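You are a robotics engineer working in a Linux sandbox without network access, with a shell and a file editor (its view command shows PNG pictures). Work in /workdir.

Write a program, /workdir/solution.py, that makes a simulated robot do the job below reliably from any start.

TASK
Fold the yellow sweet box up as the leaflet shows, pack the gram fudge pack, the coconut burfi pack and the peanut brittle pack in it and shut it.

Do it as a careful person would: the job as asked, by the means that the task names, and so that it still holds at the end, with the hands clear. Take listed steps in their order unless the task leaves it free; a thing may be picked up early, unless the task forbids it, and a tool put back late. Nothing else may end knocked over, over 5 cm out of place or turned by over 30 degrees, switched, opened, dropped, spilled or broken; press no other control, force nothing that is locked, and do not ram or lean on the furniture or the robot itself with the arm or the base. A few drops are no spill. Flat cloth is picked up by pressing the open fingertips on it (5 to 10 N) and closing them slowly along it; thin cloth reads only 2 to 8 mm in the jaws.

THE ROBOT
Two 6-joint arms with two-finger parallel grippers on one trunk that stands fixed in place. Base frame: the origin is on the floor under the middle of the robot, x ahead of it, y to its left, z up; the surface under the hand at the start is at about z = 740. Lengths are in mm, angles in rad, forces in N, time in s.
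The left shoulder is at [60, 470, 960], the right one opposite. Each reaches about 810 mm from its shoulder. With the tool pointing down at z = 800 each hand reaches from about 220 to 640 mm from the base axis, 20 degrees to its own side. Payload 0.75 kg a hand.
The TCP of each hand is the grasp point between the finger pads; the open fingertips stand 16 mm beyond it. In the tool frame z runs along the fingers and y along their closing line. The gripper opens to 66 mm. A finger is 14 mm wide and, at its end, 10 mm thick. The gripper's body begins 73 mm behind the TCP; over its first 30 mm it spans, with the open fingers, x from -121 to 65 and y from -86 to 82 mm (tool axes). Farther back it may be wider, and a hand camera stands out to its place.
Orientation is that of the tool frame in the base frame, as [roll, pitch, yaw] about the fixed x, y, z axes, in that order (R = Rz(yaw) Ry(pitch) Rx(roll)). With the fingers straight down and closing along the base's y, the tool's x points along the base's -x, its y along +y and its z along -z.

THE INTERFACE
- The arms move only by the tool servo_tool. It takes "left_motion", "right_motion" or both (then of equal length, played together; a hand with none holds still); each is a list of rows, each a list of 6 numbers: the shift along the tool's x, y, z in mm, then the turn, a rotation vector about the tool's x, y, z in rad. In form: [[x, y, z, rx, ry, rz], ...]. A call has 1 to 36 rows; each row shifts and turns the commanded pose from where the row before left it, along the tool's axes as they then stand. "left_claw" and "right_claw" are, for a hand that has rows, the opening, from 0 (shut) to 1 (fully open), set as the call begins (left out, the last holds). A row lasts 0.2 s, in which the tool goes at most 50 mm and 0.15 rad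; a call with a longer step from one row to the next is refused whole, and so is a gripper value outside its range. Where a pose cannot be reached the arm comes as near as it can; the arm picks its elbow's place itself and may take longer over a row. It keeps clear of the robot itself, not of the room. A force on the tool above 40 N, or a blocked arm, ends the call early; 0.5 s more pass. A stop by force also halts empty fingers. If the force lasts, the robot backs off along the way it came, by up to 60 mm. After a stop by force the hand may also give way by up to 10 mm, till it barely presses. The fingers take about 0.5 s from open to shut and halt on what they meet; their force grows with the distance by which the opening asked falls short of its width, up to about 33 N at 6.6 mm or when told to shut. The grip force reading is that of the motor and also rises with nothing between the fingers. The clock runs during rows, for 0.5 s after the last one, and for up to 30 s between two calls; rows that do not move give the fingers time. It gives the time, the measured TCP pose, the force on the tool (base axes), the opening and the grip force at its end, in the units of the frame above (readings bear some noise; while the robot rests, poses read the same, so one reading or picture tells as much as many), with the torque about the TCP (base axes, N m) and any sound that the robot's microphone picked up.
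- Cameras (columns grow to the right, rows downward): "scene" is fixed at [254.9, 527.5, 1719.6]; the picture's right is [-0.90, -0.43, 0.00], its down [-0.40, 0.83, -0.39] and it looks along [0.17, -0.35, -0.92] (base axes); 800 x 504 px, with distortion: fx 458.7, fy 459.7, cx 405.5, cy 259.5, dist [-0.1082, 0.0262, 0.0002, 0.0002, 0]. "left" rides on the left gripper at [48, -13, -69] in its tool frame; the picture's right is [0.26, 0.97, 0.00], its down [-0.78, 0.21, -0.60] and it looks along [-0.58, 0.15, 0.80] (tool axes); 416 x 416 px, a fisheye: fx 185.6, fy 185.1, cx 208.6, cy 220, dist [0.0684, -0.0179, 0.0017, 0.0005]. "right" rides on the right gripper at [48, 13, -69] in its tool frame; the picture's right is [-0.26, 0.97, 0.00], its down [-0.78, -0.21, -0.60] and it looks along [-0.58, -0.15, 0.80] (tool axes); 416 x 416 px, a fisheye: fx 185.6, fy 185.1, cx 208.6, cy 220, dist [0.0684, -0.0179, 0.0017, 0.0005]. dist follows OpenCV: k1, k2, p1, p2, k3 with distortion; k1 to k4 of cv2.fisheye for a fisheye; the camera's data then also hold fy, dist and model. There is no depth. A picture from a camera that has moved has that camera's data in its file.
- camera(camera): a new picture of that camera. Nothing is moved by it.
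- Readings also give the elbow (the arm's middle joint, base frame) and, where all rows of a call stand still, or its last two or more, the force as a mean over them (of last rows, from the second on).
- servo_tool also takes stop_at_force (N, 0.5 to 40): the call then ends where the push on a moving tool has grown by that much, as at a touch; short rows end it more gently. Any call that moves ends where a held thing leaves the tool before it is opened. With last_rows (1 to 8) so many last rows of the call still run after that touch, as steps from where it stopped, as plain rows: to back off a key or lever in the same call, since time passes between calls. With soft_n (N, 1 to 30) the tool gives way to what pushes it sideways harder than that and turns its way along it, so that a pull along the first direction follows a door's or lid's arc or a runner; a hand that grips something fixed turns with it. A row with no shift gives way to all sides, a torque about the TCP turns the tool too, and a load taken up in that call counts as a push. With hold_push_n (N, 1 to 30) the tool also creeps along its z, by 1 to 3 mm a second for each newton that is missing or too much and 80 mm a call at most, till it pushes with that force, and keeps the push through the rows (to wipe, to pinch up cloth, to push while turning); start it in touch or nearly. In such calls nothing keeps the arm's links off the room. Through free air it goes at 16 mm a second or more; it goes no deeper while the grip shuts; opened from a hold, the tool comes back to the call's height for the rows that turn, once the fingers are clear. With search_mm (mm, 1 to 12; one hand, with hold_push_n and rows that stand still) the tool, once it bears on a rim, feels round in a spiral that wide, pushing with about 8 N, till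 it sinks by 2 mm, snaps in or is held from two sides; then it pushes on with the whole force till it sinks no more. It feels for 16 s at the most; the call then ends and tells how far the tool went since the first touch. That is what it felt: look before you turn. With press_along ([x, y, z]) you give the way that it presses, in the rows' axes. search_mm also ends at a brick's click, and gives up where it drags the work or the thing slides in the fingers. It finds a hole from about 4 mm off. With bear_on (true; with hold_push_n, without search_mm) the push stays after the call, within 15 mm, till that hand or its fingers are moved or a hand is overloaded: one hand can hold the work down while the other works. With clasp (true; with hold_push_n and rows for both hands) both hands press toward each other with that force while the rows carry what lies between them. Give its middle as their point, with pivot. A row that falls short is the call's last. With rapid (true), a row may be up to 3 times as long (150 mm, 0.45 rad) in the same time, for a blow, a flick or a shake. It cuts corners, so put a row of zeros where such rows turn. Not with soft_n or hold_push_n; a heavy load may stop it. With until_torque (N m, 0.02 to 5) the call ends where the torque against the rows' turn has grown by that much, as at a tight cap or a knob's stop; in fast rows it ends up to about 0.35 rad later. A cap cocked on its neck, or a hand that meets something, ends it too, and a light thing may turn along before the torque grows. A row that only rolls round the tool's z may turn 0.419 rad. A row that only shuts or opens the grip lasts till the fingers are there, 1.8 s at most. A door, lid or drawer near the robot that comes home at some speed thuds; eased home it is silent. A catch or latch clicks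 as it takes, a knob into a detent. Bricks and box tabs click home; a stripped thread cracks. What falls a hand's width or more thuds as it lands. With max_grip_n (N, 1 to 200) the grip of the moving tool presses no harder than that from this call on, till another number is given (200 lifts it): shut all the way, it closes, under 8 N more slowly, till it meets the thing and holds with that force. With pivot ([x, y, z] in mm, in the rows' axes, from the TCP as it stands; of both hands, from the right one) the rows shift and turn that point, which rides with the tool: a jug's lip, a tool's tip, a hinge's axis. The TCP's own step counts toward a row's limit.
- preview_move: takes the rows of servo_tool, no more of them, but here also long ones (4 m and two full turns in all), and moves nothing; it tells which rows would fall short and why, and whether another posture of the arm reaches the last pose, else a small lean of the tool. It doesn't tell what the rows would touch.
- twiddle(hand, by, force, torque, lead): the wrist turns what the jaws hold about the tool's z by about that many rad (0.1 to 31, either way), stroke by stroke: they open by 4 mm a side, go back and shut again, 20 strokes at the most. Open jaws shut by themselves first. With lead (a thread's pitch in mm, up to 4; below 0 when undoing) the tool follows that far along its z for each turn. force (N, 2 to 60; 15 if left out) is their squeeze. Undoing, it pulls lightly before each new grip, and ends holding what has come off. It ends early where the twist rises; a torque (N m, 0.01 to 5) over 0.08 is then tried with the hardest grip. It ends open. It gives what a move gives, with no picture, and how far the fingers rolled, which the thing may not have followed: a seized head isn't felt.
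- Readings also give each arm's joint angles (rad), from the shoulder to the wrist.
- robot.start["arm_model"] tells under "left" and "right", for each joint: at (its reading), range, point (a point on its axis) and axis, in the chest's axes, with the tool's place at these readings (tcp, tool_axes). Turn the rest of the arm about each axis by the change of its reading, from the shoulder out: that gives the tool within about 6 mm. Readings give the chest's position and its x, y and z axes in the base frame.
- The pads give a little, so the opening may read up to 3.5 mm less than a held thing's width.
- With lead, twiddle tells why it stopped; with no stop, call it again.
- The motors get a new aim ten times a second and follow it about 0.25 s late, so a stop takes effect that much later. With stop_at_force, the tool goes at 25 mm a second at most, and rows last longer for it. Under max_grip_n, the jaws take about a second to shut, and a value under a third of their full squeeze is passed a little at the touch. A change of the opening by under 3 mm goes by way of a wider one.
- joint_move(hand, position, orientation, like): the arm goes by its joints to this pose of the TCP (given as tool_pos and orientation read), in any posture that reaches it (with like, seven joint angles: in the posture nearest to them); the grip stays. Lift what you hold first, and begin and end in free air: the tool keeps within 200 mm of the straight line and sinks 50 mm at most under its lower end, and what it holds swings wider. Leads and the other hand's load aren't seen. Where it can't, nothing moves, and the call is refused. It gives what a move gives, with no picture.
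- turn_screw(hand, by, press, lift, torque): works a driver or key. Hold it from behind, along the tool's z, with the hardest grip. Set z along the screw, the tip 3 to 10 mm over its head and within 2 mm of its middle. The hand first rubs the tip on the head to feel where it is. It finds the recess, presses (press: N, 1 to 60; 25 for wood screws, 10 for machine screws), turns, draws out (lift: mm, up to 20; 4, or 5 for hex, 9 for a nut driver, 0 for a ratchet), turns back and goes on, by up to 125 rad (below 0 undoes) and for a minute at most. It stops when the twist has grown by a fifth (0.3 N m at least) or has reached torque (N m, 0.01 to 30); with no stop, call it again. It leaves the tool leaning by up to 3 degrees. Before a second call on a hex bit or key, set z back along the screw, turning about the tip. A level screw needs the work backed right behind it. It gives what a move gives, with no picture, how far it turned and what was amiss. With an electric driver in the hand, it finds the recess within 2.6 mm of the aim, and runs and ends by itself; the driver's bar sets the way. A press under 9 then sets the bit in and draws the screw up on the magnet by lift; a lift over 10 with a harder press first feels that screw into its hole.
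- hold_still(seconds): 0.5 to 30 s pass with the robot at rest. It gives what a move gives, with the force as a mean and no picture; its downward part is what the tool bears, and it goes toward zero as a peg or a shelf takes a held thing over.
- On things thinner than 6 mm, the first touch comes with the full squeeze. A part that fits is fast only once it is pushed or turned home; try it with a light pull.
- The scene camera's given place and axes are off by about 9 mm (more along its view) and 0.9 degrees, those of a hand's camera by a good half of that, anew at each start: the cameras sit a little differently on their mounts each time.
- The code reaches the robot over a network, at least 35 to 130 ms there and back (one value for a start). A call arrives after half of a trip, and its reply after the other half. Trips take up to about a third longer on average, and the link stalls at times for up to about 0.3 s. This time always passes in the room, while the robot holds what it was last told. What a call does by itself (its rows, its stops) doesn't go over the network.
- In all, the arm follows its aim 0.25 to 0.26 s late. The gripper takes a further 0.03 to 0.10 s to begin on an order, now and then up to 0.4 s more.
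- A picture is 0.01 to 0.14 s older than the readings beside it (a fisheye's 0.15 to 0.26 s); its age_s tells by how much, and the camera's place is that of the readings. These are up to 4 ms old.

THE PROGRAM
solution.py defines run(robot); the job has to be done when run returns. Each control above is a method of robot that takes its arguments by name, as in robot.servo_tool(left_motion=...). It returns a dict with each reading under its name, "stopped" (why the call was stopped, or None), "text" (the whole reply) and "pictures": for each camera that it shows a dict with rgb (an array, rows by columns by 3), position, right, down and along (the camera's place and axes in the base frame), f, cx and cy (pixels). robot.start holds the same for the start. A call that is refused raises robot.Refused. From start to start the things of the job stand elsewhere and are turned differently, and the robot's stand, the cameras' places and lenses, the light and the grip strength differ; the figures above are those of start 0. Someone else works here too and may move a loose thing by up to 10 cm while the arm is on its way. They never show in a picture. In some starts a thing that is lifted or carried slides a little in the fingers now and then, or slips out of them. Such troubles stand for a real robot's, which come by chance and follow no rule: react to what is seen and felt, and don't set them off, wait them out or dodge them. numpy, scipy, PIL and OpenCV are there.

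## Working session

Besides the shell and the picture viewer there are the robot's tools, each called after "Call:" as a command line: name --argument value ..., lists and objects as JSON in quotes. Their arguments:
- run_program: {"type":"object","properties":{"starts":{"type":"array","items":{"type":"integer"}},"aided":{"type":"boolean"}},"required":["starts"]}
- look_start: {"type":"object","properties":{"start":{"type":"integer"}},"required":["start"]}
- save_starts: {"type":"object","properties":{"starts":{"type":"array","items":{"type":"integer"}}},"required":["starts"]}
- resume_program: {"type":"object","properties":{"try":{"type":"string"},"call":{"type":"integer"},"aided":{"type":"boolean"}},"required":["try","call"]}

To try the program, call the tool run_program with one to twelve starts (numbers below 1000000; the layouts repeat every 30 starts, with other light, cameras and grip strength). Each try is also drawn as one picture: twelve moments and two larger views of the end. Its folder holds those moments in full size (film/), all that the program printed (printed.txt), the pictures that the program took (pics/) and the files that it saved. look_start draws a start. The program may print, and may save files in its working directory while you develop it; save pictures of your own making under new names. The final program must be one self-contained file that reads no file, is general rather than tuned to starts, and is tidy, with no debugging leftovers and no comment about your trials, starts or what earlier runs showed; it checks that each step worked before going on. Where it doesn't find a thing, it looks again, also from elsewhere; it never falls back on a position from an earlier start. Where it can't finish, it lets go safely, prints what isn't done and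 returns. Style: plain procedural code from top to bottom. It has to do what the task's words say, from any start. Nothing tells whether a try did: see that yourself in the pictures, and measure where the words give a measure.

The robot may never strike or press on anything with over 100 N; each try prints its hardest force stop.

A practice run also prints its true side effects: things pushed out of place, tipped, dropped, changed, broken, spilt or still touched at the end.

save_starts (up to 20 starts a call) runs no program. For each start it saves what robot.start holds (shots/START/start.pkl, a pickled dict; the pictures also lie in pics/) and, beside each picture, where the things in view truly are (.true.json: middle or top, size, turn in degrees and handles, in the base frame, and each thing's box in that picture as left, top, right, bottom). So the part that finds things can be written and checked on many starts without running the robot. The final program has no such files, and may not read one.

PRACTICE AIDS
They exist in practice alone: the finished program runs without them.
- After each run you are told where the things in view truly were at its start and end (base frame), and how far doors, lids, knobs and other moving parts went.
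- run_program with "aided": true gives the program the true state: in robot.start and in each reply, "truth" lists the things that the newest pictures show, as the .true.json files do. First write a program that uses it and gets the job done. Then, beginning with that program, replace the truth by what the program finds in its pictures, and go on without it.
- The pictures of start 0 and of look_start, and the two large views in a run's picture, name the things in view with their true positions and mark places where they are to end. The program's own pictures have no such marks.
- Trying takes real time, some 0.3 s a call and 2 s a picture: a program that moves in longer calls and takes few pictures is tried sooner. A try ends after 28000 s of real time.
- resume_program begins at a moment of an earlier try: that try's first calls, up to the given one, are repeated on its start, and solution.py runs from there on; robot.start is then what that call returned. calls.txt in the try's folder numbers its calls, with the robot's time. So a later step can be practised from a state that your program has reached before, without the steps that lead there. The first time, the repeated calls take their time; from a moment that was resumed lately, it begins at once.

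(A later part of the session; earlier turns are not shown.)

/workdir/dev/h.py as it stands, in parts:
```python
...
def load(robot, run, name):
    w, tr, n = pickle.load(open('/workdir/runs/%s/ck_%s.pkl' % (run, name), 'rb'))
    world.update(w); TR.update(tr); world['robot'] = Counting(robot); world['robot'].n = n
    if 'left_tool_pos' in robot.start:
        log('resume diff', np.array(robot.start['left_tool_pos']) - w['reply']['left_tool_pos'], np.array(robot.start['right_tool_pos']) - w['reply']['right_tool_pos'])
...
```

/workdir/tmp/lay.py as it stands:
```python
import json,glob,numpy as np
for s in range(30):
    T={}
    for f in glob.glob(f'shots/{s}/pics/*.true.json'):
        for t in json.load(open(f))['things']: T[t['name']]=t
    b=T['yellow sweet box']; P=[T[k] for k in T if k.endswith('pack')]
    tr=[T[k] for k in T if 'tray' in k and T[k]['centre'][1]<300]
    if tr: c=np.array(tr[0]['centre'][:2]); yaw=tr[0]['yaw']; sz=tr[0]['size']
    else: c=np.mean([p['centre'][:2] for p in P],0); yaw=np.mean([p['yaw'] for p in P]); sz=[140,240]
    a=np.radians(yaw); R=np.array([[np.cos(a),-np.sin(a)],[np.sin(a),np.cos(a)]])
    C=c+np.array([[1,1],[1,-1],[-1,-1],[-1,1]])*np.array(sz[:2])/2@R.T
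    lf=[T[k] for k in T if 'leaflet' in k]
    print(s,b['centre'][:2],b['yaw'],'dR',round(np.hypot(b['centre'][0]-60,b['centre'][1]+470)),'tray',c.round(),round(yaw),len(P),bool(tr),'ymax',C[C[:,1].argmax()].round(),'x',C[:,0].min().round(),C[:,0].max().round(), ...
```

```bash
cd /workdir; cat src/a_arm.py
```

```text
"""Folds the yellow sweet box, packs the three sweet packs in it and shuts it.

Lengths are in mm. Poses are 4 x 4 matrices. The box frame has its origin in the
middle of the box's floor, x to the right and y toward the lid.
"""
import cv2
import numpy as np
from scipy.ndimage import map_coordinates
from scipy.optimize import least_squares
from scipy.spatial.transform import Rotation, Slerp

TABLE = 740.0
HANDS = ("left", "right")
SIDE = {"left": -1.0, "right": 1.0}
UP = np.array([0.0, 0.0, 1.0])

UPPER_ARM, ELBOW_OFFSET, FOREARM, HAND_LENGTH = 300.0, 59.55, 300.0, 199.7
JOINT_LOW = np.array([-3.054, -1.815, 0.22, -3.054, -1.832, -3.054])
JOINT_HIGH = np.array([3.054, 1.221, 3.106, 3.054, 2.199, 3.054])
JOINT_STIFFNESS = np.array([43.0, 265.0, 227.0, 10.4, 37.0, 10.4])
TIP, PAD, OPENING = 16.0, 10.0, 66.0

world = {}


class Trouble(Exception):
    """A step did not work and cannot be put right."""


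# ---------------------------------------------------------------- geometry

def unit(v):
    v = np.asarray(v, float)
    return v / np.linalg.norm(v)


def sind(degrees):
    return np.sin(np.radians(degrees))


def cosd(degrees):
    return np.cos(np.radians(degrees))


def wrap(degrees):
    return (degrees + 180.0) % 360.0 - 180.0


def rot_y(a):
    c, s = np.cos(a), np.sin(a)
    return np.array([[c, 0, s], [0, 1, 0], [-s, 0, c]])


def rot_z(a):
    c, s = np.cos(a), np.sin(a)
    return np.array([[c, -s, 0], [s, c, 0], [0, 0, 1]])


def rotation(vector):
    return cv2.Rodrigues(np.asarray(vector, float))[0]


def rotation_vector(matrix):
    return Rotation.from_matrix(matrix).as_rotvec()


def pose(position=(0, 0, 0), axes=np.eye(3)):
    result = np.eye(4)
    result[:3, :3], result[:3, 3] = axes, position
    return result


def inverse(p):
    return pose(-p[:3, :3].T @ p[:3, 3], p[:3, :3].T)


def apply(p, points):
    return np.asarray(points, float) @ p[:3, :3].T + p[:3, 3]


def turn_about(point, axis, degrees):
    axes = rotation(unit(axis) * np.radians(degrees))
    return pose(point - axes @ np.asarray(point, float), axes)


def flat_pose(x, y, yaw, z=TABLE):
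    return pose((x, y, z), rot_z(np.radians(yaw)))


def tool_axes(along, closing):
    z = unit(along)
    y = unit(closing - z * (np.asarray(closing, float) @ z))
    return np.column_stack([np.cross(y, z), y, z])


def leaning(heading, tilt):
    """The direction that points down, tilted toward a heading."""
    return np.array([cosd(heading) * sind(tilt), sind(heading) * sind(tilt), -cosd(tilt)])


def tool_at(point, axes, spot=(0, 0, TIP)):
    """The tool pose that puts a spot of the tool on a point."""
    return pose(np.asarray(point, float) - axes @ np.asarray(spot, float), axes)


def raised(p, height):
    return pose(UP * height) @ p


# ---------------------------------------------------------------- the arms

def arm_points(hand, q):
    """The tool pose, the elbow and the wrist for these joint angles."""
    axes = rot_z(SIDE[hand] * q[0]) @ rot_y(q[1])
    elbow = world["shoulder"][hand] + axes @ [ELBOW_OFFSET, 0, UPPER_ARM]
    axes = axes @ rot_y(q[2])
    wrist = elbow + axes[:, 2] * FOREARM
    axes = axes @ rot_z(SIDE[hand] * q[3]) @ rot_y(q[4]) @ rot_z(SIDE[hand] * q[5])
    return pose(wrist + axes[:, 2] * HAND_LENGTH, axes), elbow, wrist


def forward(hand, q):
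    return arm_points(hand, q)[0]


def joints_for(hand, p, near=None):
    """The joint angles for a tool pose; beyond reach, those of the stretched arm."""
    wrist = p[:3, 3] - p[:3, 2] * HAND_LENGTH - world["shoulder"][hand]
    upper, skew = np.hypot(ELBOW_OFFSET, UPPER_ARM), np.arctan2(ELBOW_OFFSET, UPPER_ARM)
    bend = np.arccos(np.clip((wrist @ wrist - upper ** 2 - FOREARM ** 2) / (2 * upper * FOREARM), -1, 1))
    heading = np.arctan2(wrist[1], wrist[0])
    lift = (np.arctan2(np.hypot(wrist[0], wrist[1]), wrist[2]) - skew
            - np.arctan2(FOREARM * np.sin(bend), upper + FOREARM * np.cos(bend)))
    m = (rot_z(heading) @ rot_y(lift + bend + skew)).T @ p[:3, :3]
    s = SIDE[hand]
    options = [np.array([s * heading, lift, bend + skew, s * np.arctan2(g * m[1, 2], g * m[0, 2]),
                         g * np.arccos(np.clip(m[2, 2], -1, 1)), s * np.arctan2(g * m[2, 1], -g * m[2, 0])])
               for g in (1, -1)]
    if near is None:
        return options[0]
    for q in options:
        q[3::2] += 2 * np.pi * np.round((near[3::2] - q[3::2]) / (2 * np.pi))
    return min(options, key=lambda q: np.abs(q - near).sum())


def jacobian(hand, q):
    """The tool's shift (m) and turn per joint angle."""
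    here = forward(hand, q)
    columns = []
    for step in 1e-5 * np.eye(6):
        there = forward(hand, q + step)
        spin = there[:3, :3] @ here[:3, :3].T
        columns.append(np.r_[(there[:3, 3] - here[:3, 3]) / 1000, spin[2, 1], spin[0, 2], spin[1, 0]] / 1e-5)
    return np.array(columns).T


def read_pose(hand):
    reply = world["reply"]
    return pose(reply[hand + "_tool_pos"], Rotation.from_euler("xyz", reply[hand + "_orientation"]).as_matrix())


def read_joints(hand):
    coarse = np.delete(world["reply"][hand + "_joint angles"], 2)
    fine = joints_for(hand, read_pose(hand), coarse)
    return fine if np.abs(fine - coarse).max() < 0.02 else coarse


def true_joints(hand):
    return read_joints(hand) + world["offset"][hand]


def true_pose(hand):
    return forward(hand, true_joints(hand))


def aimed_pose(hand):
    return forward(hand, world["aim"][hand])


def gap(hand):
    return world["reply"][hand + "_finger_gap"]


def friction_and_sag(hand, q):
    """How far each joint lags behind its command, and how far the weight pulls it."""
    tool, elbow, wrist = arm_points(hand, q)
    out = rot_z(SIDE[hand] * q[0])[:, 0]
    levers = (np.array([elbow, wrist, tool[:3, 3]]) - world["shoulder"][hand]) @ out
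    load = levers @ [0.0092, 0.0092, 0.004]
    lag = np.radians([0.15, 0.125 * load, 0.25, 0.15, 0.22, 0.15])
    return lag, np.radians([0, 0.07 * load, 0.1, 0, 0, 0])


def start_arms(robot):
    start = robot.start
    world.update(robot=robot, reply=start, sounds="")
    world["shoulder"] = {h: np.array(start["arm_model"][h]["point"][1]) + [0, 0, 960] for h in HANDS}
    for key in ("offset", "lead", "trim"):
        world[key] = {h: np.zeros(6) for h in HANDS}
    world["push"] = {h: np.zeros(3) for h in HANDS}
    world["aim"] = {h: read_joints(h) for h in HANDS}
    world["command"] = {h: read_pose(h) for h in HANDS}


def between(a, b, count):
    turns = Slerp([0, 1], Rotation.from_matrix([a[:3, :3], b[:3, :3]]))
    return [pose(a[:3, 3] + (b[:3, 3] - a[:3, 3]) * t, turns(t).as_matrix())
            for t in np.arange(1, count + 1) / count]


def steps_between(a, b, step, turn):
    angle = np.linalg.norm(rotation_vector(a[:3, :3].T @ b[:3, :3]))
    return max(1, int(np.ceil(max(np.linalg.norm(b[:3, 3] - a[:3, 3]) / step, angle / turn) - 1e-6)))


def joint_path(hand, poses, step=25.0, turn=0.1):
    """Joint angles along straight lines through the poses."""
    q, path = world["aim"][hand], []
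    last = forward(hand, q)
    for goal in poses:
        for p in between(last, goal, steps_between(last, goal, step, turn)):
            q = joints_for(hand, p, q)
            path.append(q)
        last = goal
    return path


def command_for(hand, q):
    """The pose to command so that the soft joints come to q and press with the hand's push."""
    lag, sag = friction_and_sag(hand, q)
    world["lead"][hand] = np.clip(world["lead"][hand] + 12 * (q - world["aim"][hand]), -lag, lag)
    world["aim"][hand] = q
    spring = jacobian(hand, q)[:3].T @ world["push"][hand] / JOINT_STIFFNESS
    return forward(hand, q - world["offset"][hand] + world["lead"][hand] + world["trim"][hand] + spring - sag)


def play(paths, grips=None, **options):
    """Plays joint paths, one entry a row. Returns False if the robot stopped them early."""
    count = max(len(path) for path in paths.values())
    rows = {hand: [] for hand in paths}
    for i in range(count):
        goals = {h: command_for(h, path[min(i, len(path) - 1)]) for h, path in paths.items()}
        parts = max(steps_between(world["command"][h], goals[h], 48.0, 0.145) for h in paths)
        for hand in paths:
            for p in between(world["command"][hand], goals[hand], parts):
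                step = inverse(world["command"][hand]) @ p
                rows[hand].append(np.r_[step[:3, 3], rotation_vector(step[:3, :3])].tolist())
                world["command"][hand] = p
    for first in range(0, max(len(r) for r in rows.values()), 36):
        call = {hand + "_motion": rows[hand][first:first + 36] for hand in paths}
        for hand, width in (grips or {}).items():
            call[hand + "_claw"] = float(np.clip(width / OPENING, 0, 1))
        world["reply"] = reply = world["robot"].servo_tool(**call, **options)
        world["sounds"] += str(reply.get("sound", ""))
        if reply["stopped"]:
            for hand in paths:
                world["command"][hand] = read_pose(hand)
                world["aim"][hand] = true_joints(hand)
                world["lead"][hand], world["trim"][hand] = np.zeros(6), np.zeros(6)
                world["push"][hand] = np.zeros(3)
            return False
    return True


def move(hand, *poses, grip=None, step=25.0, turn=0.1, wait=0, **options):
    """Moves a hand along straight lines; the grip (mm) is set as the move begins."""
    path = joint_path(hand, poses, step, turn) or [world["aim"][hand]]
    return play({hand: path + [path[-1]] * wait}, None if grip is None else {hand: grip}, **options)


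def set_grip(hand, width, wait=2, **options):
    return move(hand, grip=width, wait=wait, **options)


def press(hand, force):
    """Leans the hand on what it touches with this force (N, base axes)."""
    q, change = world["aim"][hand], np.asarray(force, float) - world["push"][hand]
    lag = friction_and_sag(hand, q)[0]
    spring = jacobian(hand, q)[:3].T @ change / JOINT_STIFFNESS
    world["lead"][hand] = np.clip(world["lead"][hand] + 6 * spring, -lag, lag)
    world["push"][hand] = np.asarray(force, float)
    return move(hand, wait=1)


def settle(hand, tolerance=0.8, tries=4):
    """Trims the command until the hand, in free air, stands where it is aimed."""
    for _ in range(tries):
        q = world["aim"][hand]
        miss = q - true_joints(hand)
        effect = jacobian(hand, q) * miss
        if np.linalg.norm(effect[:3].sum(1)) * 1000 < tolerance and np.linalg.norm(effect[3:].sum(1)) < 0.008:
            return
        matters = np.maximum(np.linalg.norm(effect[:3], axis=0) * 1000, np.abs(miss) * 120) > 0.4 * tolerance
        lead = np.where(matters, np.sign(miss) * friction_and_sag(hand, q)[0], world["lead"][hand])
        onward = matters & (lead * world["lead"][hand] > 0)
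        trim = world["trim"][hand] + np.where(onward, miss, np.where(matters, 0.5 * miss, 0))
        world["trim"][hand], world["lead"][hand] = np.clip(trim, -0.04, 0.04), lead
        move(hand)


def swing_path(hand, goal):
    """A path that is straight in the joints."""
    q, target = world["aim"][hand], joints_for(hand, goal)
    count = int(max(np.abs(target - q).max() / 0.11, np.linalg.norm(goal[:3, 3] - aimed_pose(hand)[:3, 3]) / 32)) + 1
    world["trim"][hand] = np.zeros(6)
    return [q + (target - q) * (i + 1) / count for i in range(count)]


def swing(hand, goal, grip=None):
    return play({hand: swing_path(hand, goal)}, None if grip is None else {hand: grip})
```

```bash
cd /workdir; cat src/b_cam.py src/c_survey.py
```

```text
# ---------------------------------------------------------------- cameras

def given_camera(picture):
    axes = np.column_stack([picture["right"], picture["down"], picture["along"]])
    return pose(picture["position"], Rotation.from_matrix(axes).as_matrix())


def project(picture, camera, points):
    q = (np.asarray(points, float) - camera[:3, 3]) @ camera[:3, :3]
    k = picture["dist"]
    if picture["model"] == "fisheye":
        radius = np.hypot(q[..., 0], q[..., 1]) + 1e-9
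        t = np.minimum(np.arctan2(radius, q[..., 2]), 1.7)
        scale = t * (1 + t ** 2 * (k[0] + t ** 2 * (k[1] + t ** 2 * (k[2] + t ** 2 * k[3])))) / radius
        x, y = q[..., 0] * scale, q[..., 1] * scale
    else:
        depth = np.maximum(q[..., 2], 1e-3)
        a, b = q[..., 0] / depth, q[..., 1] / depth
        r2 = np.minimum(a * a + b * b, 3.0)
        scale = 1 + r2 * (k[0] + r2 * (k[1] + r2 * k[4]))
        x = a * scale + 2 * k[2] * a * b + k[3] * (r2 + 2 * a * a)
        y = b * scale + k[2] * (r2 + 2 * b * b) + 2 * k[3] * a * b
    return np.stack([picture["f"] * x + picture["cx"], picture["fy"] * y + picture["cy"]], -1)


def sample(image, pixels):
    return map_coordinates(image, [pixels[..., 1], pixels[..., 0]], order=1)


def prepare(picture, name):
    """Adds to a picture what the searches need, and the arms' readings at that moment."""
    rgb = cv2.GaussianBlur(picture["rgb"].astype(np.float32), (0, 0), 0.7)
    return dict(picture, name=name, smooth=rgb, bright=rgb.max(-1),
                yellow=(rgb[..., 1] - rgb[..., 2]) / (rgb[..., 1] + rgb[..., 2] + 8),
                joints={h: read_joints(h) for h in HANDS}, gaps={h: gap(h) for h in HANDS})


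def look(name):
    if name in HANDS:
        world["reply"] = world["robot"].hold_still(seconds=0.5)
    return prepare(world["robot"].camera(camera=name)["pictures"][name], name)


def camera_of(picture):
    name = picture["name"]
    if name == "scene":
        return world["mount"][name]
    return forward(name, picture["joints"][name] + world["offset"][name]) @ world["mount"][name]


def nudged(p, change):
    return pose(p[:3, 3] + change[:3], rotation(change[3:6]) @ p[:3, :3])


def image_normals(picture, camera, points, tangents, outward):
    """The pixels of edge points and the edges' outward normals in the picture."""
    pixels = project(picture, camera, points)
    along = project(picture, camera, points + 0.5 * tangents) - pixels
    normals = np.stack([along[:, 1], -along[:, 0]], -1) / (np.linalg.norm(along, axis=1, keepdims=True) + 1e-9)
    sign = ((project(picture, camera, points + 0.5 * outward) - pixels) * normals).sum(1)
    return pixels, normals * np.where(sign < 0, -1, 1)[:, None]


def peaks(response, places):
    """The place and height of each row's maximum, and whether it is a true peak."""
    k = np.clip(response.argmax(1), 1, response.shape[1] - 2)
    a, b, c = (response[np.arange(len(k)), k + d] for d in (-1, 0, 1))
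    shift = np.clip(0.5 * (a - c) / (a - 2 * b + c - 1e-9), -1, 1) * (places[1] - places[0])
    return places[k] + shift, b, (b >= a) & (b >= c) & (a > 0) & (c > 0)


def top_view(picture, xs, ys, height=TABLE):
    """The picture resampled on a level grid; rows follow xs and columns ys."""
    grid = np.stack(np.meshgrid(xs, ys, [height], indexing="ij"), -1)[:, :, 0]
    pixels = project(picture, camera_of(picture), grid).astype(np.float32)
    return cv2.remap(picture["smooth"], pixels[..., 0], pixels[..., 1], cv2.INTER_LINEAR)


# ---------------------------------------------------------------- calibration

CARD = 1.6
HALF_OUTLINE = np.array([
    (10, -133.2), (94, -133.2), (94, -131.7), (128, -129.5), (151.2, -114.5), (151.2, -66), (151.5, -62.2),
    (169.5, -62.2), (169.5, -59), (245.7, -56), (245.7, -44), (247.6, -43), (247.6, -20), (245.7, -19),
    (245.7, 19), (247.6, 20), (247.6, 43), (245.7, 44), (245.7, 56), (169.5, 59), (169.5, 62.2), (151.5, 62.2),
    (151.2, 66), (151.2, 115), (128, 130), (98, 132), (98, 137), (110, 141.5), (126.5, 153.5), (151.9, 185),
    (151.9, 226), (87.5, 249), (87.5, 254), (83.7, 254), (83.7, 300), (79.5, 310.5), (73.5, 316.5), (63, 321.2),
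    (0, 321.2)])
OUTLINE = np.vstack([HALF_OUTLINE, HALF_OUTLINE[-2::-1] * [-1, 1]])


def edge_samples(corners, spacing=6.0):
    """Points, tangents and outward normals along a counterclockwise chain of corners."""
    points, tangents = [], []
    for a, b in zip(corners[:-1], corners[1:]):
        length = np.linalg.norm(b - a)
        count = max(1, int((length - 3) / spacing)) if length > 7 else 0
        for i in range(count):
            tangents.append(np.r_[(b - a) / length, 0])
            points.append(np.r_[a, 0] + tangents[-1] * (1.5 + (length - 3) * (i + 0.5) / count))
    points, tangents = np.reshape(points, (-1, 3)), np.reshape(tangents, (-1, 3))
    return points, tangents, np.cross(tangents, UP)


def outline_edges(picture, camera, box, reach):
    """Finds the flat blank's outline within reach (pixels) of where it is expected."""
    points, tangents, outward = edge_samples(OUTLINE)
    points = points + UP * CARD
    pixels, normals = image_normals(picture, camera, apply(box, points), tangents @ box[:3, :3].T,
                                    outward @ box[:3, :3].T)
    places = np.arange(-reach - 2, reach + 2.01, 0.5)
    scan = pixels[:, None] + normals[:, None] * places[:, None]
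    yellow, bright = sample(picture["yellow"], scan), sample(picture["bright"], scan)
    alike = np.minimum(bright[:, :-4], bright[:, 4:]) > 0.5 * np.maximum(bright[:, :-4], bright[:, 4:])
    fall = (yellow[:, :-4] - yellow[:, 4:]) * (alike & (yellow[:, :-4] > 0.25) & (yellow[:, 4:] > 0.03))
    shift, height, good = peaks(fall, places[2:-2])
    good &= height > 0.08
    return points[good], (pixels + normals * shift[:, None])[good], normals[good]


def edge_misses(picture, camera, points, pixels, normals):
    return ((project(picture, camera, points) - pixels) * normals).sum(1)


def camera_on_blank(picture, box, reaches):
    """The camera pose that best lays the blank's outline on the picture, and the edges found."""
    guess, change = camera_of(picture), np.zeros(6)
    scale = np.array([20, 20, 20, 0.07, 0.07, 0.07])
    for reach in reaches:
        points, pixels, normals = outline_edges(picture, nudged(guess, change * scale), box, reach)

        def misses(x):
            return np.r_[edge_misses(picture, nudged(guess, x * scale), apply(box, points), pixels, normals), x]

        change = least_squares(misses, change, loss="cauchy", f_scale=max(0.5, reach / 4)).x
    return (points, pixels, normals), np.abs(misses(change)[:-6])


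def finger_edges(hand, opening):
    """Points, tangents and outward directions on the outline of the two fingertips."""
    points, tangents, outward = [], [], []
    for side in (-1, 1):
        far = side * SIDE[hand] > 0
        front, back = np.array([8.56, side * opening / 2, TIP]), np.array([-1.76, side * opening / 2, TIP])
        inside = np.array([3, side * (opening / 2 + 2), 0])
        lines = [(front, unit(back - front), np.linspace(2, 8, 6)),
                 (back, np.array([-0.099 if far else -0.211, 0, -1]), np.linspace(2, 18, 10)),
                 (front, np.array([0.244 if far else 0.218, side * 0.35, -1]), np.linspace(2, 18, 10))]
        for origin, direction, places in lines:
            for t in places:
                points.append(origin + direction * t)
                tangents.append(direction)
                outward.append(unit(points[-1] - inside))
    return np.array(points), np.array(tangents), np.array(outward)


def find_fingers(picture, mount):
    """Finds the open fingertips in a hand's picture; they show how its camera sits."""
    points, tangents, outward = finger_edges(picture["name"], OPENING)
    normals = image_normals(picture, mount, points, tangents, outward)[1]
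    red = picture["smooth"][..., 0]
    shifts = np.stack(np.meshgrid(*[np.arange(-13, 13.1)] * 3), -1).reshape(-1, 3)
    pixels = project(picture, mount, points - shifts[:, None])
    contrast = np.log((sample(red, pixels + 2 * normals) + 25) / (sample(red, pixels - 2 * normals) + 25))
    shift = shifts[np.clip(contrast, -0.5, 0.5).mean(1).argmax()]
    for reach in (4, 2, 2):
        pixels, places = project(picture, mount, points - shift), np.arange(-reach - 1, reach + 1.01, 0.25)
        scan = sample(red, pixels[:, None] + normals[:, None] * places[:, None])
        rise = scan[:, 8:] - scan[:, :-8]
        weight = np.maximum(rise - 0.5 * rise.max(1, keepdims=True), 0) + 1e-9
        pixels = pixels + normals * ((weight * places[4:-4]).sum(1) / weight.sum(1))[:, None]
        good = rise.max(1) > 12
        shift = least_squares(lambda x: np.r_[edge_misses(picture, mount, points - x, pixels, normals) * good, x / 20],
                              shift, loss="cauchy", f_scale=0.5).x
    return shift, (points[good], pixels[good], normals[good])


def find_blank(pictures):
    """Searches the whole table for the flat blank. Returns x, y, yaw and a score up to 1."""
    cell = 4.0
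    xs, ys = np.arange(-200, 1000, cell), np.arange(-450, 1000, cell)
    votes = np.zeros((len(xs), len(ys)), np.float32)
    for picture in pictures:
        rgb = top_view(picture, xs, ys)
        yellow = (rgb[..., 1] - rgb[..., 2]) / (rgb[..., 1] + rgb[..., 2] + 8)
        is_yellow = (yellow > 0.3) & (rgb[..., 1] > 0.68 * rgb[..., 0]) & (rgb[..., 1] < rgb[..., 0] * 1.05)
        votes += np.where(is_yellow, 1, np.where(rgb.max(-1) > 70, -1, 0))
    votes, best, half = np.clip(votes, -1, 1), (0, 0, 0, -1), 88
    for yaw in range(-180, 180, 3):
        corners = OUTLINE @ rot_z(np.radians(yaw))[:2, :2].T / cell + half
        shape = cv2.fillPoly(np.zeros((2 * half + 1, 2 * half + 1), np.float32),
                             [np.round(corners[:, ::-1]).astype(np.int32)], 1)
        template = 2 * shape - cv2.dilate(shape, np.ones((9, 9)))
        scores = cv2.matchTemplate(votes, template, cv2.TM_CCORR) / shape.sum()
        row, column = np.unravel_index(scores.argmax(), scores.shape)
        best = max(best, (xs[row + half], ys[column + half], yaw, scores.max()), key=lambda b: b[3])
    return best


def calibrate(pictures, fingers):
    """Fits the joints' offsets, the cameras' mounts and the blank's place to pictures of the flat blank."""
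    place, mounts = np.array(world["place"]), world["given"]
    scale = np.r_[[20, 20, 5], [0.035] * 12, ([5] * 3 + [0.007] * 3) * 2, [8] * 3 + [0.012] * 3]

    def adopt(x):
        x = x * scale
        world["place"] = place + x[:3]
        world["offset"] = {"left": x[3:9], "right": x[9:15]}
        world["mount"] = {name: nudged(mounts[name], x[i:i + 6])
                          for name, i in (("left", 15), ("right", 21), ("scene", 27))}
        return flat_pose(*world["place"])

    def misses(x):
        box = adopt(x)
        parts = [edge_misses(p, camera_of(p), apply(box, e[0]), e[1], e[2]) for p, e in views]
        parts += [edge_misses(p, world["mount"][p["name"]], *e) for p, e in fingers]
        return np.concatenate(parts + [x])

    views = []
    for picture in pictures:
        edges, miss = camera_on_blank(picture, flat_pose(*place), (24, 16, 10, 6, 4, 2.5))
        if np.sum(miss < 0.7) > max(35, 0.6 * len(miss)):
            views.append((picture, edges))
    x = least_squares(misses, np.zeros(len(scale)), loss="soft_l1", max_nfev=25).x
    for reach in (4, 2):
        box = adopt(x)
        views = [(p, outline_edges(p, camera_of(p), box, reach)) for p in pictures]
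        x = least_squares(misses, x, loss="cauchy", f_scale=0.6, max_nfev=15).x
    box = adopt(x)
    return [np.sum(np.abs(edge_misses(p, camera_of(p), apply(box, e[0]), e[1], e[2])) < 1) for p, e in views]


# ---------------------------------------------------------------- looking round

PARK = {"left": (250, 640, 980), "right": (330, -200, 980)}


def downward(hand, position, roll=0.0):
    """The tool pose at a position with the fingers down and the wrist's roll in degrees."""
    out = np.asarray(position, float) - world["shoulder"][hand]
    return pose(position, tool_axes(-UP, rot_z(np.radians(roll)) @ np.cross(UP, out)))


def park(hand):
    swing(hand, downward(hand, PARK[hand]))


def survey_poses(hand, count):
    """Poses that differ widely in every joint and from which the hand's camera sees the blank."""
    middle = apply(flat_pose(*world["place"]), (0, 40, 0))
    low, high = {"left": ((290, -150, 110), (500, 170, 190)), "right": ((280, -330, 120), (450, -60, 190))}[hand]
    random, options = np.random.default_rng(0), []
    while len(options) < 150:
        position = random.uniform(low, high) + [0, middle[1], TABLE]
        along = leaning(random.uniform(0, 360), random.uniform(0, 40 if hand == "left" else 50))
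        p = pose(position, tool_axes(along, leaning(random.uniform(0, 360), 90)))
        q = joints_for(hand, p)
        tool, _, wrist = arm_points(hand, q)
        camera = p @ world["mount"][hand]
        if (np.allclose(tool, p, atol=0.01) and np.all(q > JOINT_LOW + 0.1) and np.all(q < JOINT_HIGH - 0.1)
                and q[4] > 0.3 and abs(q[3]) < 1.1 and abs(q[5]) < 1.9 and 230 < wrist[0] < 580
                and apply(p, (-121, 0, -100))[0] < 570 and unit(middle - camera[:3, 3]) @ camera[:3, 2] > 0.85):
            options.append(q)
    options, chosen = np.array(options), [world["aim"][hand]]
    spread = options.std(0)
    for _ in range(count):
        distances = np.linalg.norm((options[:, None] - np.array(chosen)) / spread, axis=2).min(1)
        chosen.append(options[distances.argmax()])
    return [forward(hand, q) for q in sorted(chosen[1:], key=lambda q: q[5])]


def survey():
    """Finds the blank, looks at it from many sides and so learns where hands and cameras truly are."""
    start = {name: prepare(picture, name) for name, picture in world["robot"].start["pictures"].items()}
    world["given"] = {h: inverse(read_pose(h)) @ given_camera(start[h]) for h in HANDS}
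    world["given"]["scene"] = given_camera(start["scene"])
    world["mount"], fingers = dict(world["given"]), []
    for hand in HANDS:
        shift, edges = find_fingers(start[hand], world["given"][hand])
        world["mount"][hand] = pose(shift) @ world["given"][hand]
        fingers.append((start[hand], edges))
    park("left")
    pictures = [look("scene"), start["left"]]
    *world["place"], score = find_blank(pictures)
    if score < 0.5:
        raise Trouble("the flat box was not found")
    for hand, count in (("left", 8), ("right", 6)):
        for p in survey_poses(hand, count):
            swing(hand, p)
            pictures.append(look(hand))
        park(hand)
    return calibrate(pictures, fingers)
```

```bash
cd /workdir; cat dev/h.py dev/p0.py dev/e9.py; cat b lastlog
```

```text
# ---------------------------------------------------------------- practice harness
import pickle, time, os
np.set_printoptions(precision=1, suppress=True, linewidth=220)
TR = {}
def log(*a, **k):
    with open('log.txt', 'a') as f: print(*a, file=f, **k)
def short(n): return n.replace('yellow sweet box', 'box').replace('box ', '')
class Counting:
    def __init__(s, r): s.r = r; s.n = 0; s.start = r.start; s.Refused = r.Refused; s.note(r.start)
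    def note(s, rep):
        for t in rep.get('truth', []) or []: TR[short(t['name'])] = dict(t, n=s.n)
    def __getattr__(s, name):
        def f(**k):
            rep = getattr(s.r, name)(**k); s.n += 1; s.note(rep)
            if rep.get('stopped'): log('  STOP', s.n, rep['stopped'])
            txt = rep.get('text', '')
            for l in txt.split('\n'):
                if 'sound' in l.lower() or 'click' in l.lower() or 'thud' in l.lower(): log('  SND', s.n, l[:150], [k for k in rep if 'sound' in k or 'hear' in k])
            return rep
        return f
def abbr(k): return ''.join(w[0] for w in k.split()) if k != 'lid' else k
def tbox():
    b = TR['box']; return flat_pose(b['centre'][0], b['centre'][1], b['yaw'])
def angles(all=False):
    n = world['robot'].n
    s = ' '.join('%s=%.0f%s' % (abbr(k), v['now'], '' if v['n'] == n else '?') for k, v in sorted(TR.items()) if 'now' in v and abs(v['now']) > 0.6)
    b = TR['box']; return s + ' | box %s yaw %s tilt %s%s' % (b['centre'], b['yaw'], b['tilt'], '' if b['n'] == n else '?')
def save(name):
    w = {k: v for k, v in world.items() if k not in ('robot',)}
    w['reply'] = {k: v for k, v in w['reply'].items() if k != 'pictures'}
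    run = os.path.basename(os.getcwd())
    pickle.dump((w, TR, world['robot'].n), open('ck_%s.pkl' % name, 'wb')); log('== checkpoint', name, 'call', world['robot'].n, 't', world['reply']['time'])
def load(robot, run, name):
    w, tr, n = pickle.load(open('/workdir/runs/%s/ck_%s.pkl' % (run, name), 'rb'))
    world.update(w); TR.update(tr); world['robot'] = Counting(robot); world['robot'].n = n
    if 'left_tool_pos' in robot.start:
        log('resume diff', np.array(robot.start['left_tool_pos']) - w['reply']['left_tool_pos'], np.array(robot.start['right_tool_pos']) - w['reply']['right_tool_pos'])
def force(h): return np.array(world['reply'][h + '_ft_force'])
def btip(h, spot=(0, 0, TIP)): return apply(inverse(tbox()) @ true_pose(h), spot)
def bias():
    world['bias'] = flat_pose(*world['place']) @ inverse(tbox())
def ebox(): return world['bias'] @ tbox()
def etip(h, spot=(0, 0, TIP)): return apply(inverse(ebox()) @ true_pose(h), spot)
def in_box(point, along, closing, spot=(0, 0, TIP), box=None):
    return (ebox() if box is None else box) @ tool_at(point, tool_axes(along, closing), spot)
def best_flip(h, p):
    a, b = p, p @ pose(axes=rot_z(np.pi))
    return min((a, b), key=lambda x: abs(joints_for(h, x)[5]))
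def down_on(h, p, grip=None, f=3):
    swing(h, raised(p, 60), grip=grip); move(h, raised(p, 6)); settle(h); move(h, p, step=3); press(h, -f * UP)
def hinge_frame(box, point, out):
    """x outward along the flat panel, z up, y along the crease."""
    out = np.r_[out, 0.0]
    return box @ pose(np.r_[point, CARD / 2], np.column_stack([out, np.cross(UP, out), UP]))
def folded(frame, a): return frame @ pose(axes=rot_y(-np.radians(a)))
def pick_flip(h, poses):
    F = pose(axes=rot_z(np.pi))
    def cost(ps):
        q = None; c = 0
        for p in ps:
            q = joints_for(h, p, q)
            c = max(c, np.max(np.abs(q[3::2])) + 10 * np.max(np.maximum(q - JOINT_HIGH, JOINT_LOW - q).clip(0)))
        return c
    return np.eye(4) if cost(poses) < cost([p @ F for p in poses]) else F
def pinch_up(h, frame, L, top=50, f=10, verbose=True):
    g = L - 13; g0 = min(66, g + 12); centre = L + 5 - g0 / 2
    frame = frame @ pose((centre + g / 2 + 1 - L, 0, 0))
    R = rot_y(np.radians(1.4)) @ tool_axes(-UP, (1, 0, 0))
    T = tool_at((L - 1 - g / 2, 0, 0), R)
    T = T @ pick_flip(h, [folded(frame, a) @ T for a in (0, 25, top)])
    log('q', np.array([joints_for(h, folded(frame, a) @ T) for a in (0, top)]).ravel())
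    down_on(h, frame @ T, grip=g0, f=f); log('down', apply(inverse(frame) @ true_pose(h), (0, 0, 16)), force(h), angles())
    set_grip(h, g); log('shut', gap(h), world['reply'][h + '_grasp_force'], apply(inverse(frame) @ true_pose(h), (0, 0, 16)), force(h), angles())
    for a in range(10, top + 1, 10):
        move(h, *[folded(frame, b) @ T for b in (a - 7.5, a - 5, a - 2.5, a)])
        if verbose: log(a, gap(h), world['reply'][h + '_grasp_force'], (true_pose(h) - aimed_pose(h))[:3, 3], force(h), angles())
    move(h, *[folded(frame, b) @ T for b in np.arange(top - 5, top - 26, -5)]); log('back', angles())
    set_grip(h, 66); world['push'][h] = np.zeros(3)
    move(h, aimed_pose(h) @ pose((0, 0, -30)), raised(aimed_pose(h) @ pose((0, 0, -30)), 40)); log('free', angles())
def pinch_turn(h, frame, L, now, goal, spring=25, depth=16, tilt=45, verbose=True):
    a0 = max(now, 90 - tilt); R = tool_axes((-1, 0, 0), (0, 0, 1))
    T = tool_at((L - depth, 0, 0), R)
    T = T @ pick_flip(h, [folded(frame, a) @ T for a in (a0, (a0 + goal) / 2, goal + spring)])
    g0 = 24
    edge = folded(frame, now) @ pose((L, 0, 0)) @ pose(axes=rot_y(-np.radians(a0 - now))) @ pose((-L, 0, g0 / 2 - 5))
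    swing(h, raised(edge @ pose((35, 0, 0)) @ T, 50), grip=g0); move(h, edge @ pose((25, 0, 0)) @ T); settle(h)
    move(h, edge @ T, step=8); log('in', (true_pose(h) - aimed_pose(h))[:3, 3], force(h), angles())
    up = lambda a: raised(folded(frame, a) @ T, 1.5)
    move(h, up(a0), step=5, grip=0, wait=2); log('shut', gap(h), world['reply'][h + '_grasp_force'], force(h), angles())
    for a in np.linspace(a0, goal + spring, 5)[1:]:
        move(h, *[up(b) for b in np.linspace(a - (goal + spring - a0) / 4, a, 5)[1:]])
        if verbose: log(round(a), (true_pose(h) - aimed_pose(h))[:3, 3], force(h), angles())
    move(h, *[up(b) for b in np.linspace(goal + spring, goal, 5)[1:]]); log('back', angles())
    set_grip(h, 24); move(h, aimed_pose(h) @ pose((0, 0, -45))); log('free', angles())
def run(robot):
    load(robot, '010_start0', 'cal'); look('scene'); bias()
    h = 'left'; L = 57.2
    for name, s, Y, sq in (('left back ear', -1, 92, 4), ('right back ear', 1, 92, 6), ('left front ear', -1, -92, 3)):
        frame = hinge_frame(ebox(), (s * 94.1, Y), (s, 0)); g = 58
        def st(tag):
            P = inverse(frame) @ true_pose(h); c = apply(P, [(0, k * gap(h) / 2, 16) for k in (-1, 1)]); c = c[np.argsort(c[:, 0])]
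            log(tag, 'A', c[0, ::2] + [0, .8], 'B', c[1, ::2] + [0, .8], gap(h), world['reply'][h + '_grasp_force'], force(h), TR[name]['now'], angles().split('|')[1][5:20])
        def T(x, z, tilt, gp): return tool_at((x, 0, z - 0.8), rot_y(np.radians(tilt)) @ tool_axes(-UP, (1, 0, 0)), (0, gp / 2, 16))
        F = pick_flip(h, [frame @ T(L, 0, a, g) for a in (0, -50)])
        down_on(h, frame @ T(L + 5, 0.5, 3, g) @ F, grip=g, f=5)
        move(h, frame @ T(L - 7, 0.5, 3, g) @ F, step=2)
        frame = hinge_frame(ebox(), (s * 94.1, Y), (s, 0))
        x = max(apply(inverse(frame) @ aimed_pose(h), [(0, k * gap(h) / 2, 16) for k in (-1, 1)])[:, 0])
        move(h, frame @ T(x, 0.5, 1.6, g) @ F)
        press(h, -22 * UP); st('press')
        set_grip(h, g - 7, max_grip_n=sq, wait=4); st('shut')
        T0 = inverse(frame) @ aimed_pose(h); piv = frame @ pose((x - g - 8, 0, 0)); T0 = inverse(piv) @ aimed_pose(h)
        for a in (2, 6, 10, 15, 20, 25, 30, 40, 50):
            move(h, folded(piv, a) @ T0, turn=0.005 if a < 7 else 0.012); st(a)
            if TR[name]['now'] < a / 2 - 2: break
        else:
            look(h)
            move(h, folded(piv, 25) @ T0, turn=0.06); st('back')
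        world['push'][h] = np.zeros(3)
        move(h, raised(aimed_pose(h), 2), grip=66, max_grip_n=200)
        move(h, aimed_pose(h) @ pose((0, 0, -30)), raised(aimed_pose(h) @ pose((0, 0, -30)), 40)); log('free', angles()); park(h); look('scene')
#!/bin/bash
cd /workdir; cat src/[a-y]_*.py dev/h.py "$@" > solution.py; python3 -c "import ast;ast.parse(open('/workdir/solution.py').read())"
#!/bin/bash
n=$(ls /workdir/runs | sort -V | tail -1 | cut -d_ -f1)
for d in /workdir/runs/${n}_*; do echo "## $d"; cut -c1-${1:-220} $d/log.txt; grep -v '^$' $d/printed.txt | tail -8 | cut -c1-300; done
```

View /workdir/start0/pics/000_scene.png

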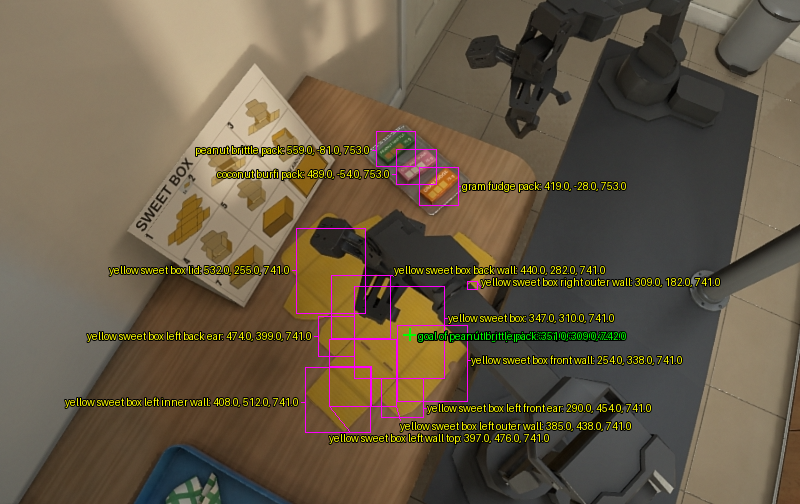

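```bash
cd /workdir; python3 tmp/lay.py | head -40; cat shots/0/pics/*scene.true.json | python3 -c "
import json,sys
d=json.load(sys.stdin)
for t in (d if isinstance(d,list) else d.get('things',d)): print(json.dumps(t)[:330])
"
```

```text
0 [347.0, 310.0] -107.0 dR 831 tray [489. -54.] -111 3 False ymax [402.  54.] x 352.0 626.0 leaf None 
1 [346.0, 372.0] -59.0 dR 889 tray [397. -27.] -138 3 True ymax [369. 109.] x 265.0 529.0 leaf None 
2 [386.0, 340.0] -61.0 dR 873 tray [ 412. -134.] 163 3 True ymax [380.   1.] x 310.0 514.0 leaf None 
3 [331.0, 346.0] -124.0 dR 860 tray [471. -57.] -48 3 True ymax [513.  75.] x 335.0 607.0 leaf None 
4 [316.0, 381.0] -87.0 dR 889 tray [501.  -3.] 22 3 True ymax [521. 134.] x 391.0 611.0 leaf None 
5 [298.0, 354.0] -86.0 dR 858 tray [458. -51.] 124 3 True ymax [518.  74.] x 319.0 597.0 leaf None 
6 [422.0, 254.0] -50.0 dR 809 tray [ 557. -101.] -97 3 False ymax [446. -17.] x 429.0 684.0 leaf None 
7 [414.0, 261.0] -80.0 dR 812 tray [ 479. -141.] 155 3 True ymax [466.  -3.] x 365.0 593.0 leaf None 
8 [369.0, 272.0] -95.0 dR 804 tray [ 433. -160.] 42 3 True ymax [405. -24.] x 301.0 565.0 leaf None 
9 [351.0, 272.0] -110.0 dR 797 tray [ 393. -130.] 93 3 True ymax [509. -54.] x 270.0 516.0 leaf None 
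10 [264.0, 292.0] -77.0 dR 789 tray [490.  23.] 172 3 True ymax [437. 152.] x 404.0 576.0 leaf None 
11 [307.0, 236.0] -101.0 dR 748 tray [489. -45.] 73 3 True ymax [395.  57.] x 354.0 624.0 leaf None 
12 [332.0, 341.0] -93.0 dR 855 tray [396. -59.] 93 3 True ymax [512.  17.] x 273.0 519.0 leaf None 
13 [346.0, 309.0] -99.0 dR 830 tray [516. -14.] -148 3 False ymax [512. 125.] x 393.0 639.0 leaf None 
14 [442.0, 289.0] -58.0 dR 850 tray [ 558. -168.] 22 3 False ymax [578. -31.] x 448.0 668.0 leaf None 
15 [308.0, 333.0] -87.0 dR 840 tray [404. -99.] 105 3 False ymax [501.  -0.] x 270.0 538.0 leaf None 
16 [414.0, 272.0] -85.0 dR 822 tray [ 514. -151.] 116 3 True ymax [591. -35.] x 375.0 653.0 leaf None 
17 [259.0, 339.0] -78.0 dR 833 tray [451. -54.] 26 3 True ymax [461.  85.] x 335.0 567.0 leaf None 
18 [458.0, 289.0] -57.0 dR 857 tray [ 575. -103.] -115 3 False ymax [496.  11.] x 437.0 713.0 leaf None 
19 [357.0, 259.0] -105.0 dR 787 tray [ 586. -159.] -161 3 False ymax [613. -23.] x 480.0 691.0 leaf None 
20 [363.0, 257.0] -59.0 dR 788 tray [ 348. -144.] 176 3 True ymax [287. -19.] x 270.0 426.0 leaf None 
21 [284.0, 322.0] -106.0 dR 823 tray [476. -33.] -104 3 False ymax [376.  64.] x 343.0 609.0 leaf None 
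22 [371.0, 321.0] -97.0 dR 850 tray [470. -85.] -54 3 False ymax [526.  42.] x 332.0 608.0 leaf None 
23 [380.0, 285.0] -69.0 dR 820 tray [ 586. -128.] -154 3 False ymax [596.  11.] x 470.0 701.0 leaf None 
24 [341.0, 386.0] -81.0 dR 901 tray [437. -63.] 171 3 True ymax [387.  66.] x 349.0 525.0 leaf None 
25 [369.0, 338.0] -116.0 dR 865 tray [478.  -7.] 91 3 True ymax [597.  65.] x 357.0 599.0 leaf None 
26 [346.0, 380.0] -78.0 dR 897 tray [523. -45.] -61 3 True ymax [594.  74.] x 384.0 662.0 leaf None 
27 [432.0, 380.0] -68.0 dR 928 tray [499. -72.] 72 3 False ymax [407.  31.] x 364.0 635.0 leaf None 
28 [342.0, 204.0] -71.0 dR 731 tray [489. -88.] 115 3 True ymax [568.  26.] x 351.0 627.0 leaf None 
29 [401.0, 309.0] -76.0 dR 850 tray [527. -52.] 126 3 True ymax [583.  75.] x 389.0 665.0 leaf None 
{"name": "yellow sweet box", "centre": [347.0, 310.0, 741.0], "size": [194.0, 122.0, 2.0], "yaw": -107.0, "tilt": 0, "foot_top_z": [740.0, 742.0], "box": [354, 286, 444, 378]}
{"name": "gram fudge pack", "centre": [419.0, -28.0, 753.0], "size": [95.0, 42.0, 18.0], "yaw": -109.0, "tilt": 0, "foot_top_z": [744.0, 762.0], "box": [419, 167, 458, 205]}
{"name": "yellow sweet box inside", "top": [351.0, 309.0, 742.0], "size": [152.0, 96.0], "yaw": -107.0}
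{"name": "coconut burfi pack", "centre": [489.0, -54.0, 753.0], "size": [95.0, 42.0, 18.0], "yaw": -114.0, "tilt": 0, "foot_top_z": [744.0, 762.0], "box": [396, 149, 436, 184]}
{"name": "peanut brittle pack", "centre": [559.0, -81.0, 753.0], "size": [95.0, 42.0, 18.0], "yaw": -110.0, "tilt": 0, "foot_top_z": [744.0, 762.0], "box": [376, 131, 415, 166]}
{"name": "yellow sweet box back wall", "centre": [440.0, 282.0, 741.0], "moves": "turns", "axis": [-0.29, -0.96, 0.0], "pivot": [406.0, 293.0, 741.0], "now": -0.0, "shut_open": [90.0, 0.0], "box": [331, 275, 390, 338]}
{"name": "yellow sweet box front wall", "centre": [254.0, 338.0, 741.0], "moves": "turns", "axis": [0.29, 0.96, 0.0], "pivot": [288.0, 328.0, 741.0], "now": 0.0, "shut_open": [90.0, 0.0], "box": [397, 325, 467, 401]}
{"name": "yellow sweet box left outer wall", "centre": [385.0, 438.0, 741.0], "moves": "turns", "axis": [0.96, -0.29, 0.0], "pivot": [375.0, 403.0, 741.0], "now": -0.0, "shut_open": [90.0, 0.0], "box": [329, 339, 396, 406]}
{"name": "yellow sweet box left back ear", "centre": [474.0, 399.0, 741.0], "handles": [[476.0, 421.0, 741.0]], "moves": "turns", "axis": [0.96, -0.29, 0.0], "pivot": [468.0, 372.0, 741.0], "now": 0.0, "shut_open": [90.0, 0.0], "box": [318, 316, 354, 356]}
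{"name": "yellow sweet box left front ear", "centre": [290.0, 454.0, 741.0], "handles": [[300.0, 474.0, 741.0]], "moves": "turns", "axis": [0.96, -0.29, 0.0], "pivot": [280.0, 429.0, 741.0], "now": -0.0, "shut_open": [90.0, 0.0], "box": [381, 378, 423, 417]}
{"name": "yellow sweet box left wall top", "centre": [397.0, 476.0, 741.0], "moves": "turns", "axis": [0.96, -0.29, 0.0], "pivot": [396.0, 473.0, 741.0], "now": 0.0, "shut_open": [90.0, 0.0], "box": [329, 366, 371, 406]}
{"name": "yellow sweet box right outer wall", "centre": [309.0, 182.0, 741.0], "moves": "turns", "axis": [-0.96, 0.29, 0.0], "pivot": [319.0, 217.0, 741.0], "now": 0.0, "shut_open": [90.0, 0.0], "box": [467, 281, 477, 289]}
{"name": "yellow sweet box right back ear", "centre": [404.0, 166.0, 741.0], "handles": [[394.0, 146.0, 741.0]], "moves": "turns", "axis": [-0.96, 0.29, 0.0], "pivot": [414.0, 192.0, 741.0], "now": 0.0, "shut_open": [90.0, 0.0]}
{"name": "yellow sweet box right front ear", "centre": [220.0, 221.0, 741.0], "handles": [[217.0, 199.0, 741.0]], "moves": "turns", "axis": [-0.96, 0.29, 0.0], "pivot": [226.0, 248.0, 741.0], "now": -0.0, "shut_open": [90.0, 0.0]}
{"name": "yellow sweet box left inner wall", "centre": [408.0, 512.0, 741.0], "handles": [[416.0, 539.0, 741.0]], "moves": "turns", "axis": [0.96, -0.29, 0.0], "pivot": [397.0, 478.0, 741.0], "now": 0.0, "shut_open": [90.0, 0.0], "box": [305, 367, 370, 432]}
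{"name": "yellow sweet box lid", "centre": [532.0, 255.0, 741.0], "moves": "turns", "axis": [-0.29, -0.96, 0.0], "pivot": [475.0, 272.0, 741.0], "now": -0.0, "shut_open": [90.0, 0.0], "box": [296, 228, 365, 313]}
```

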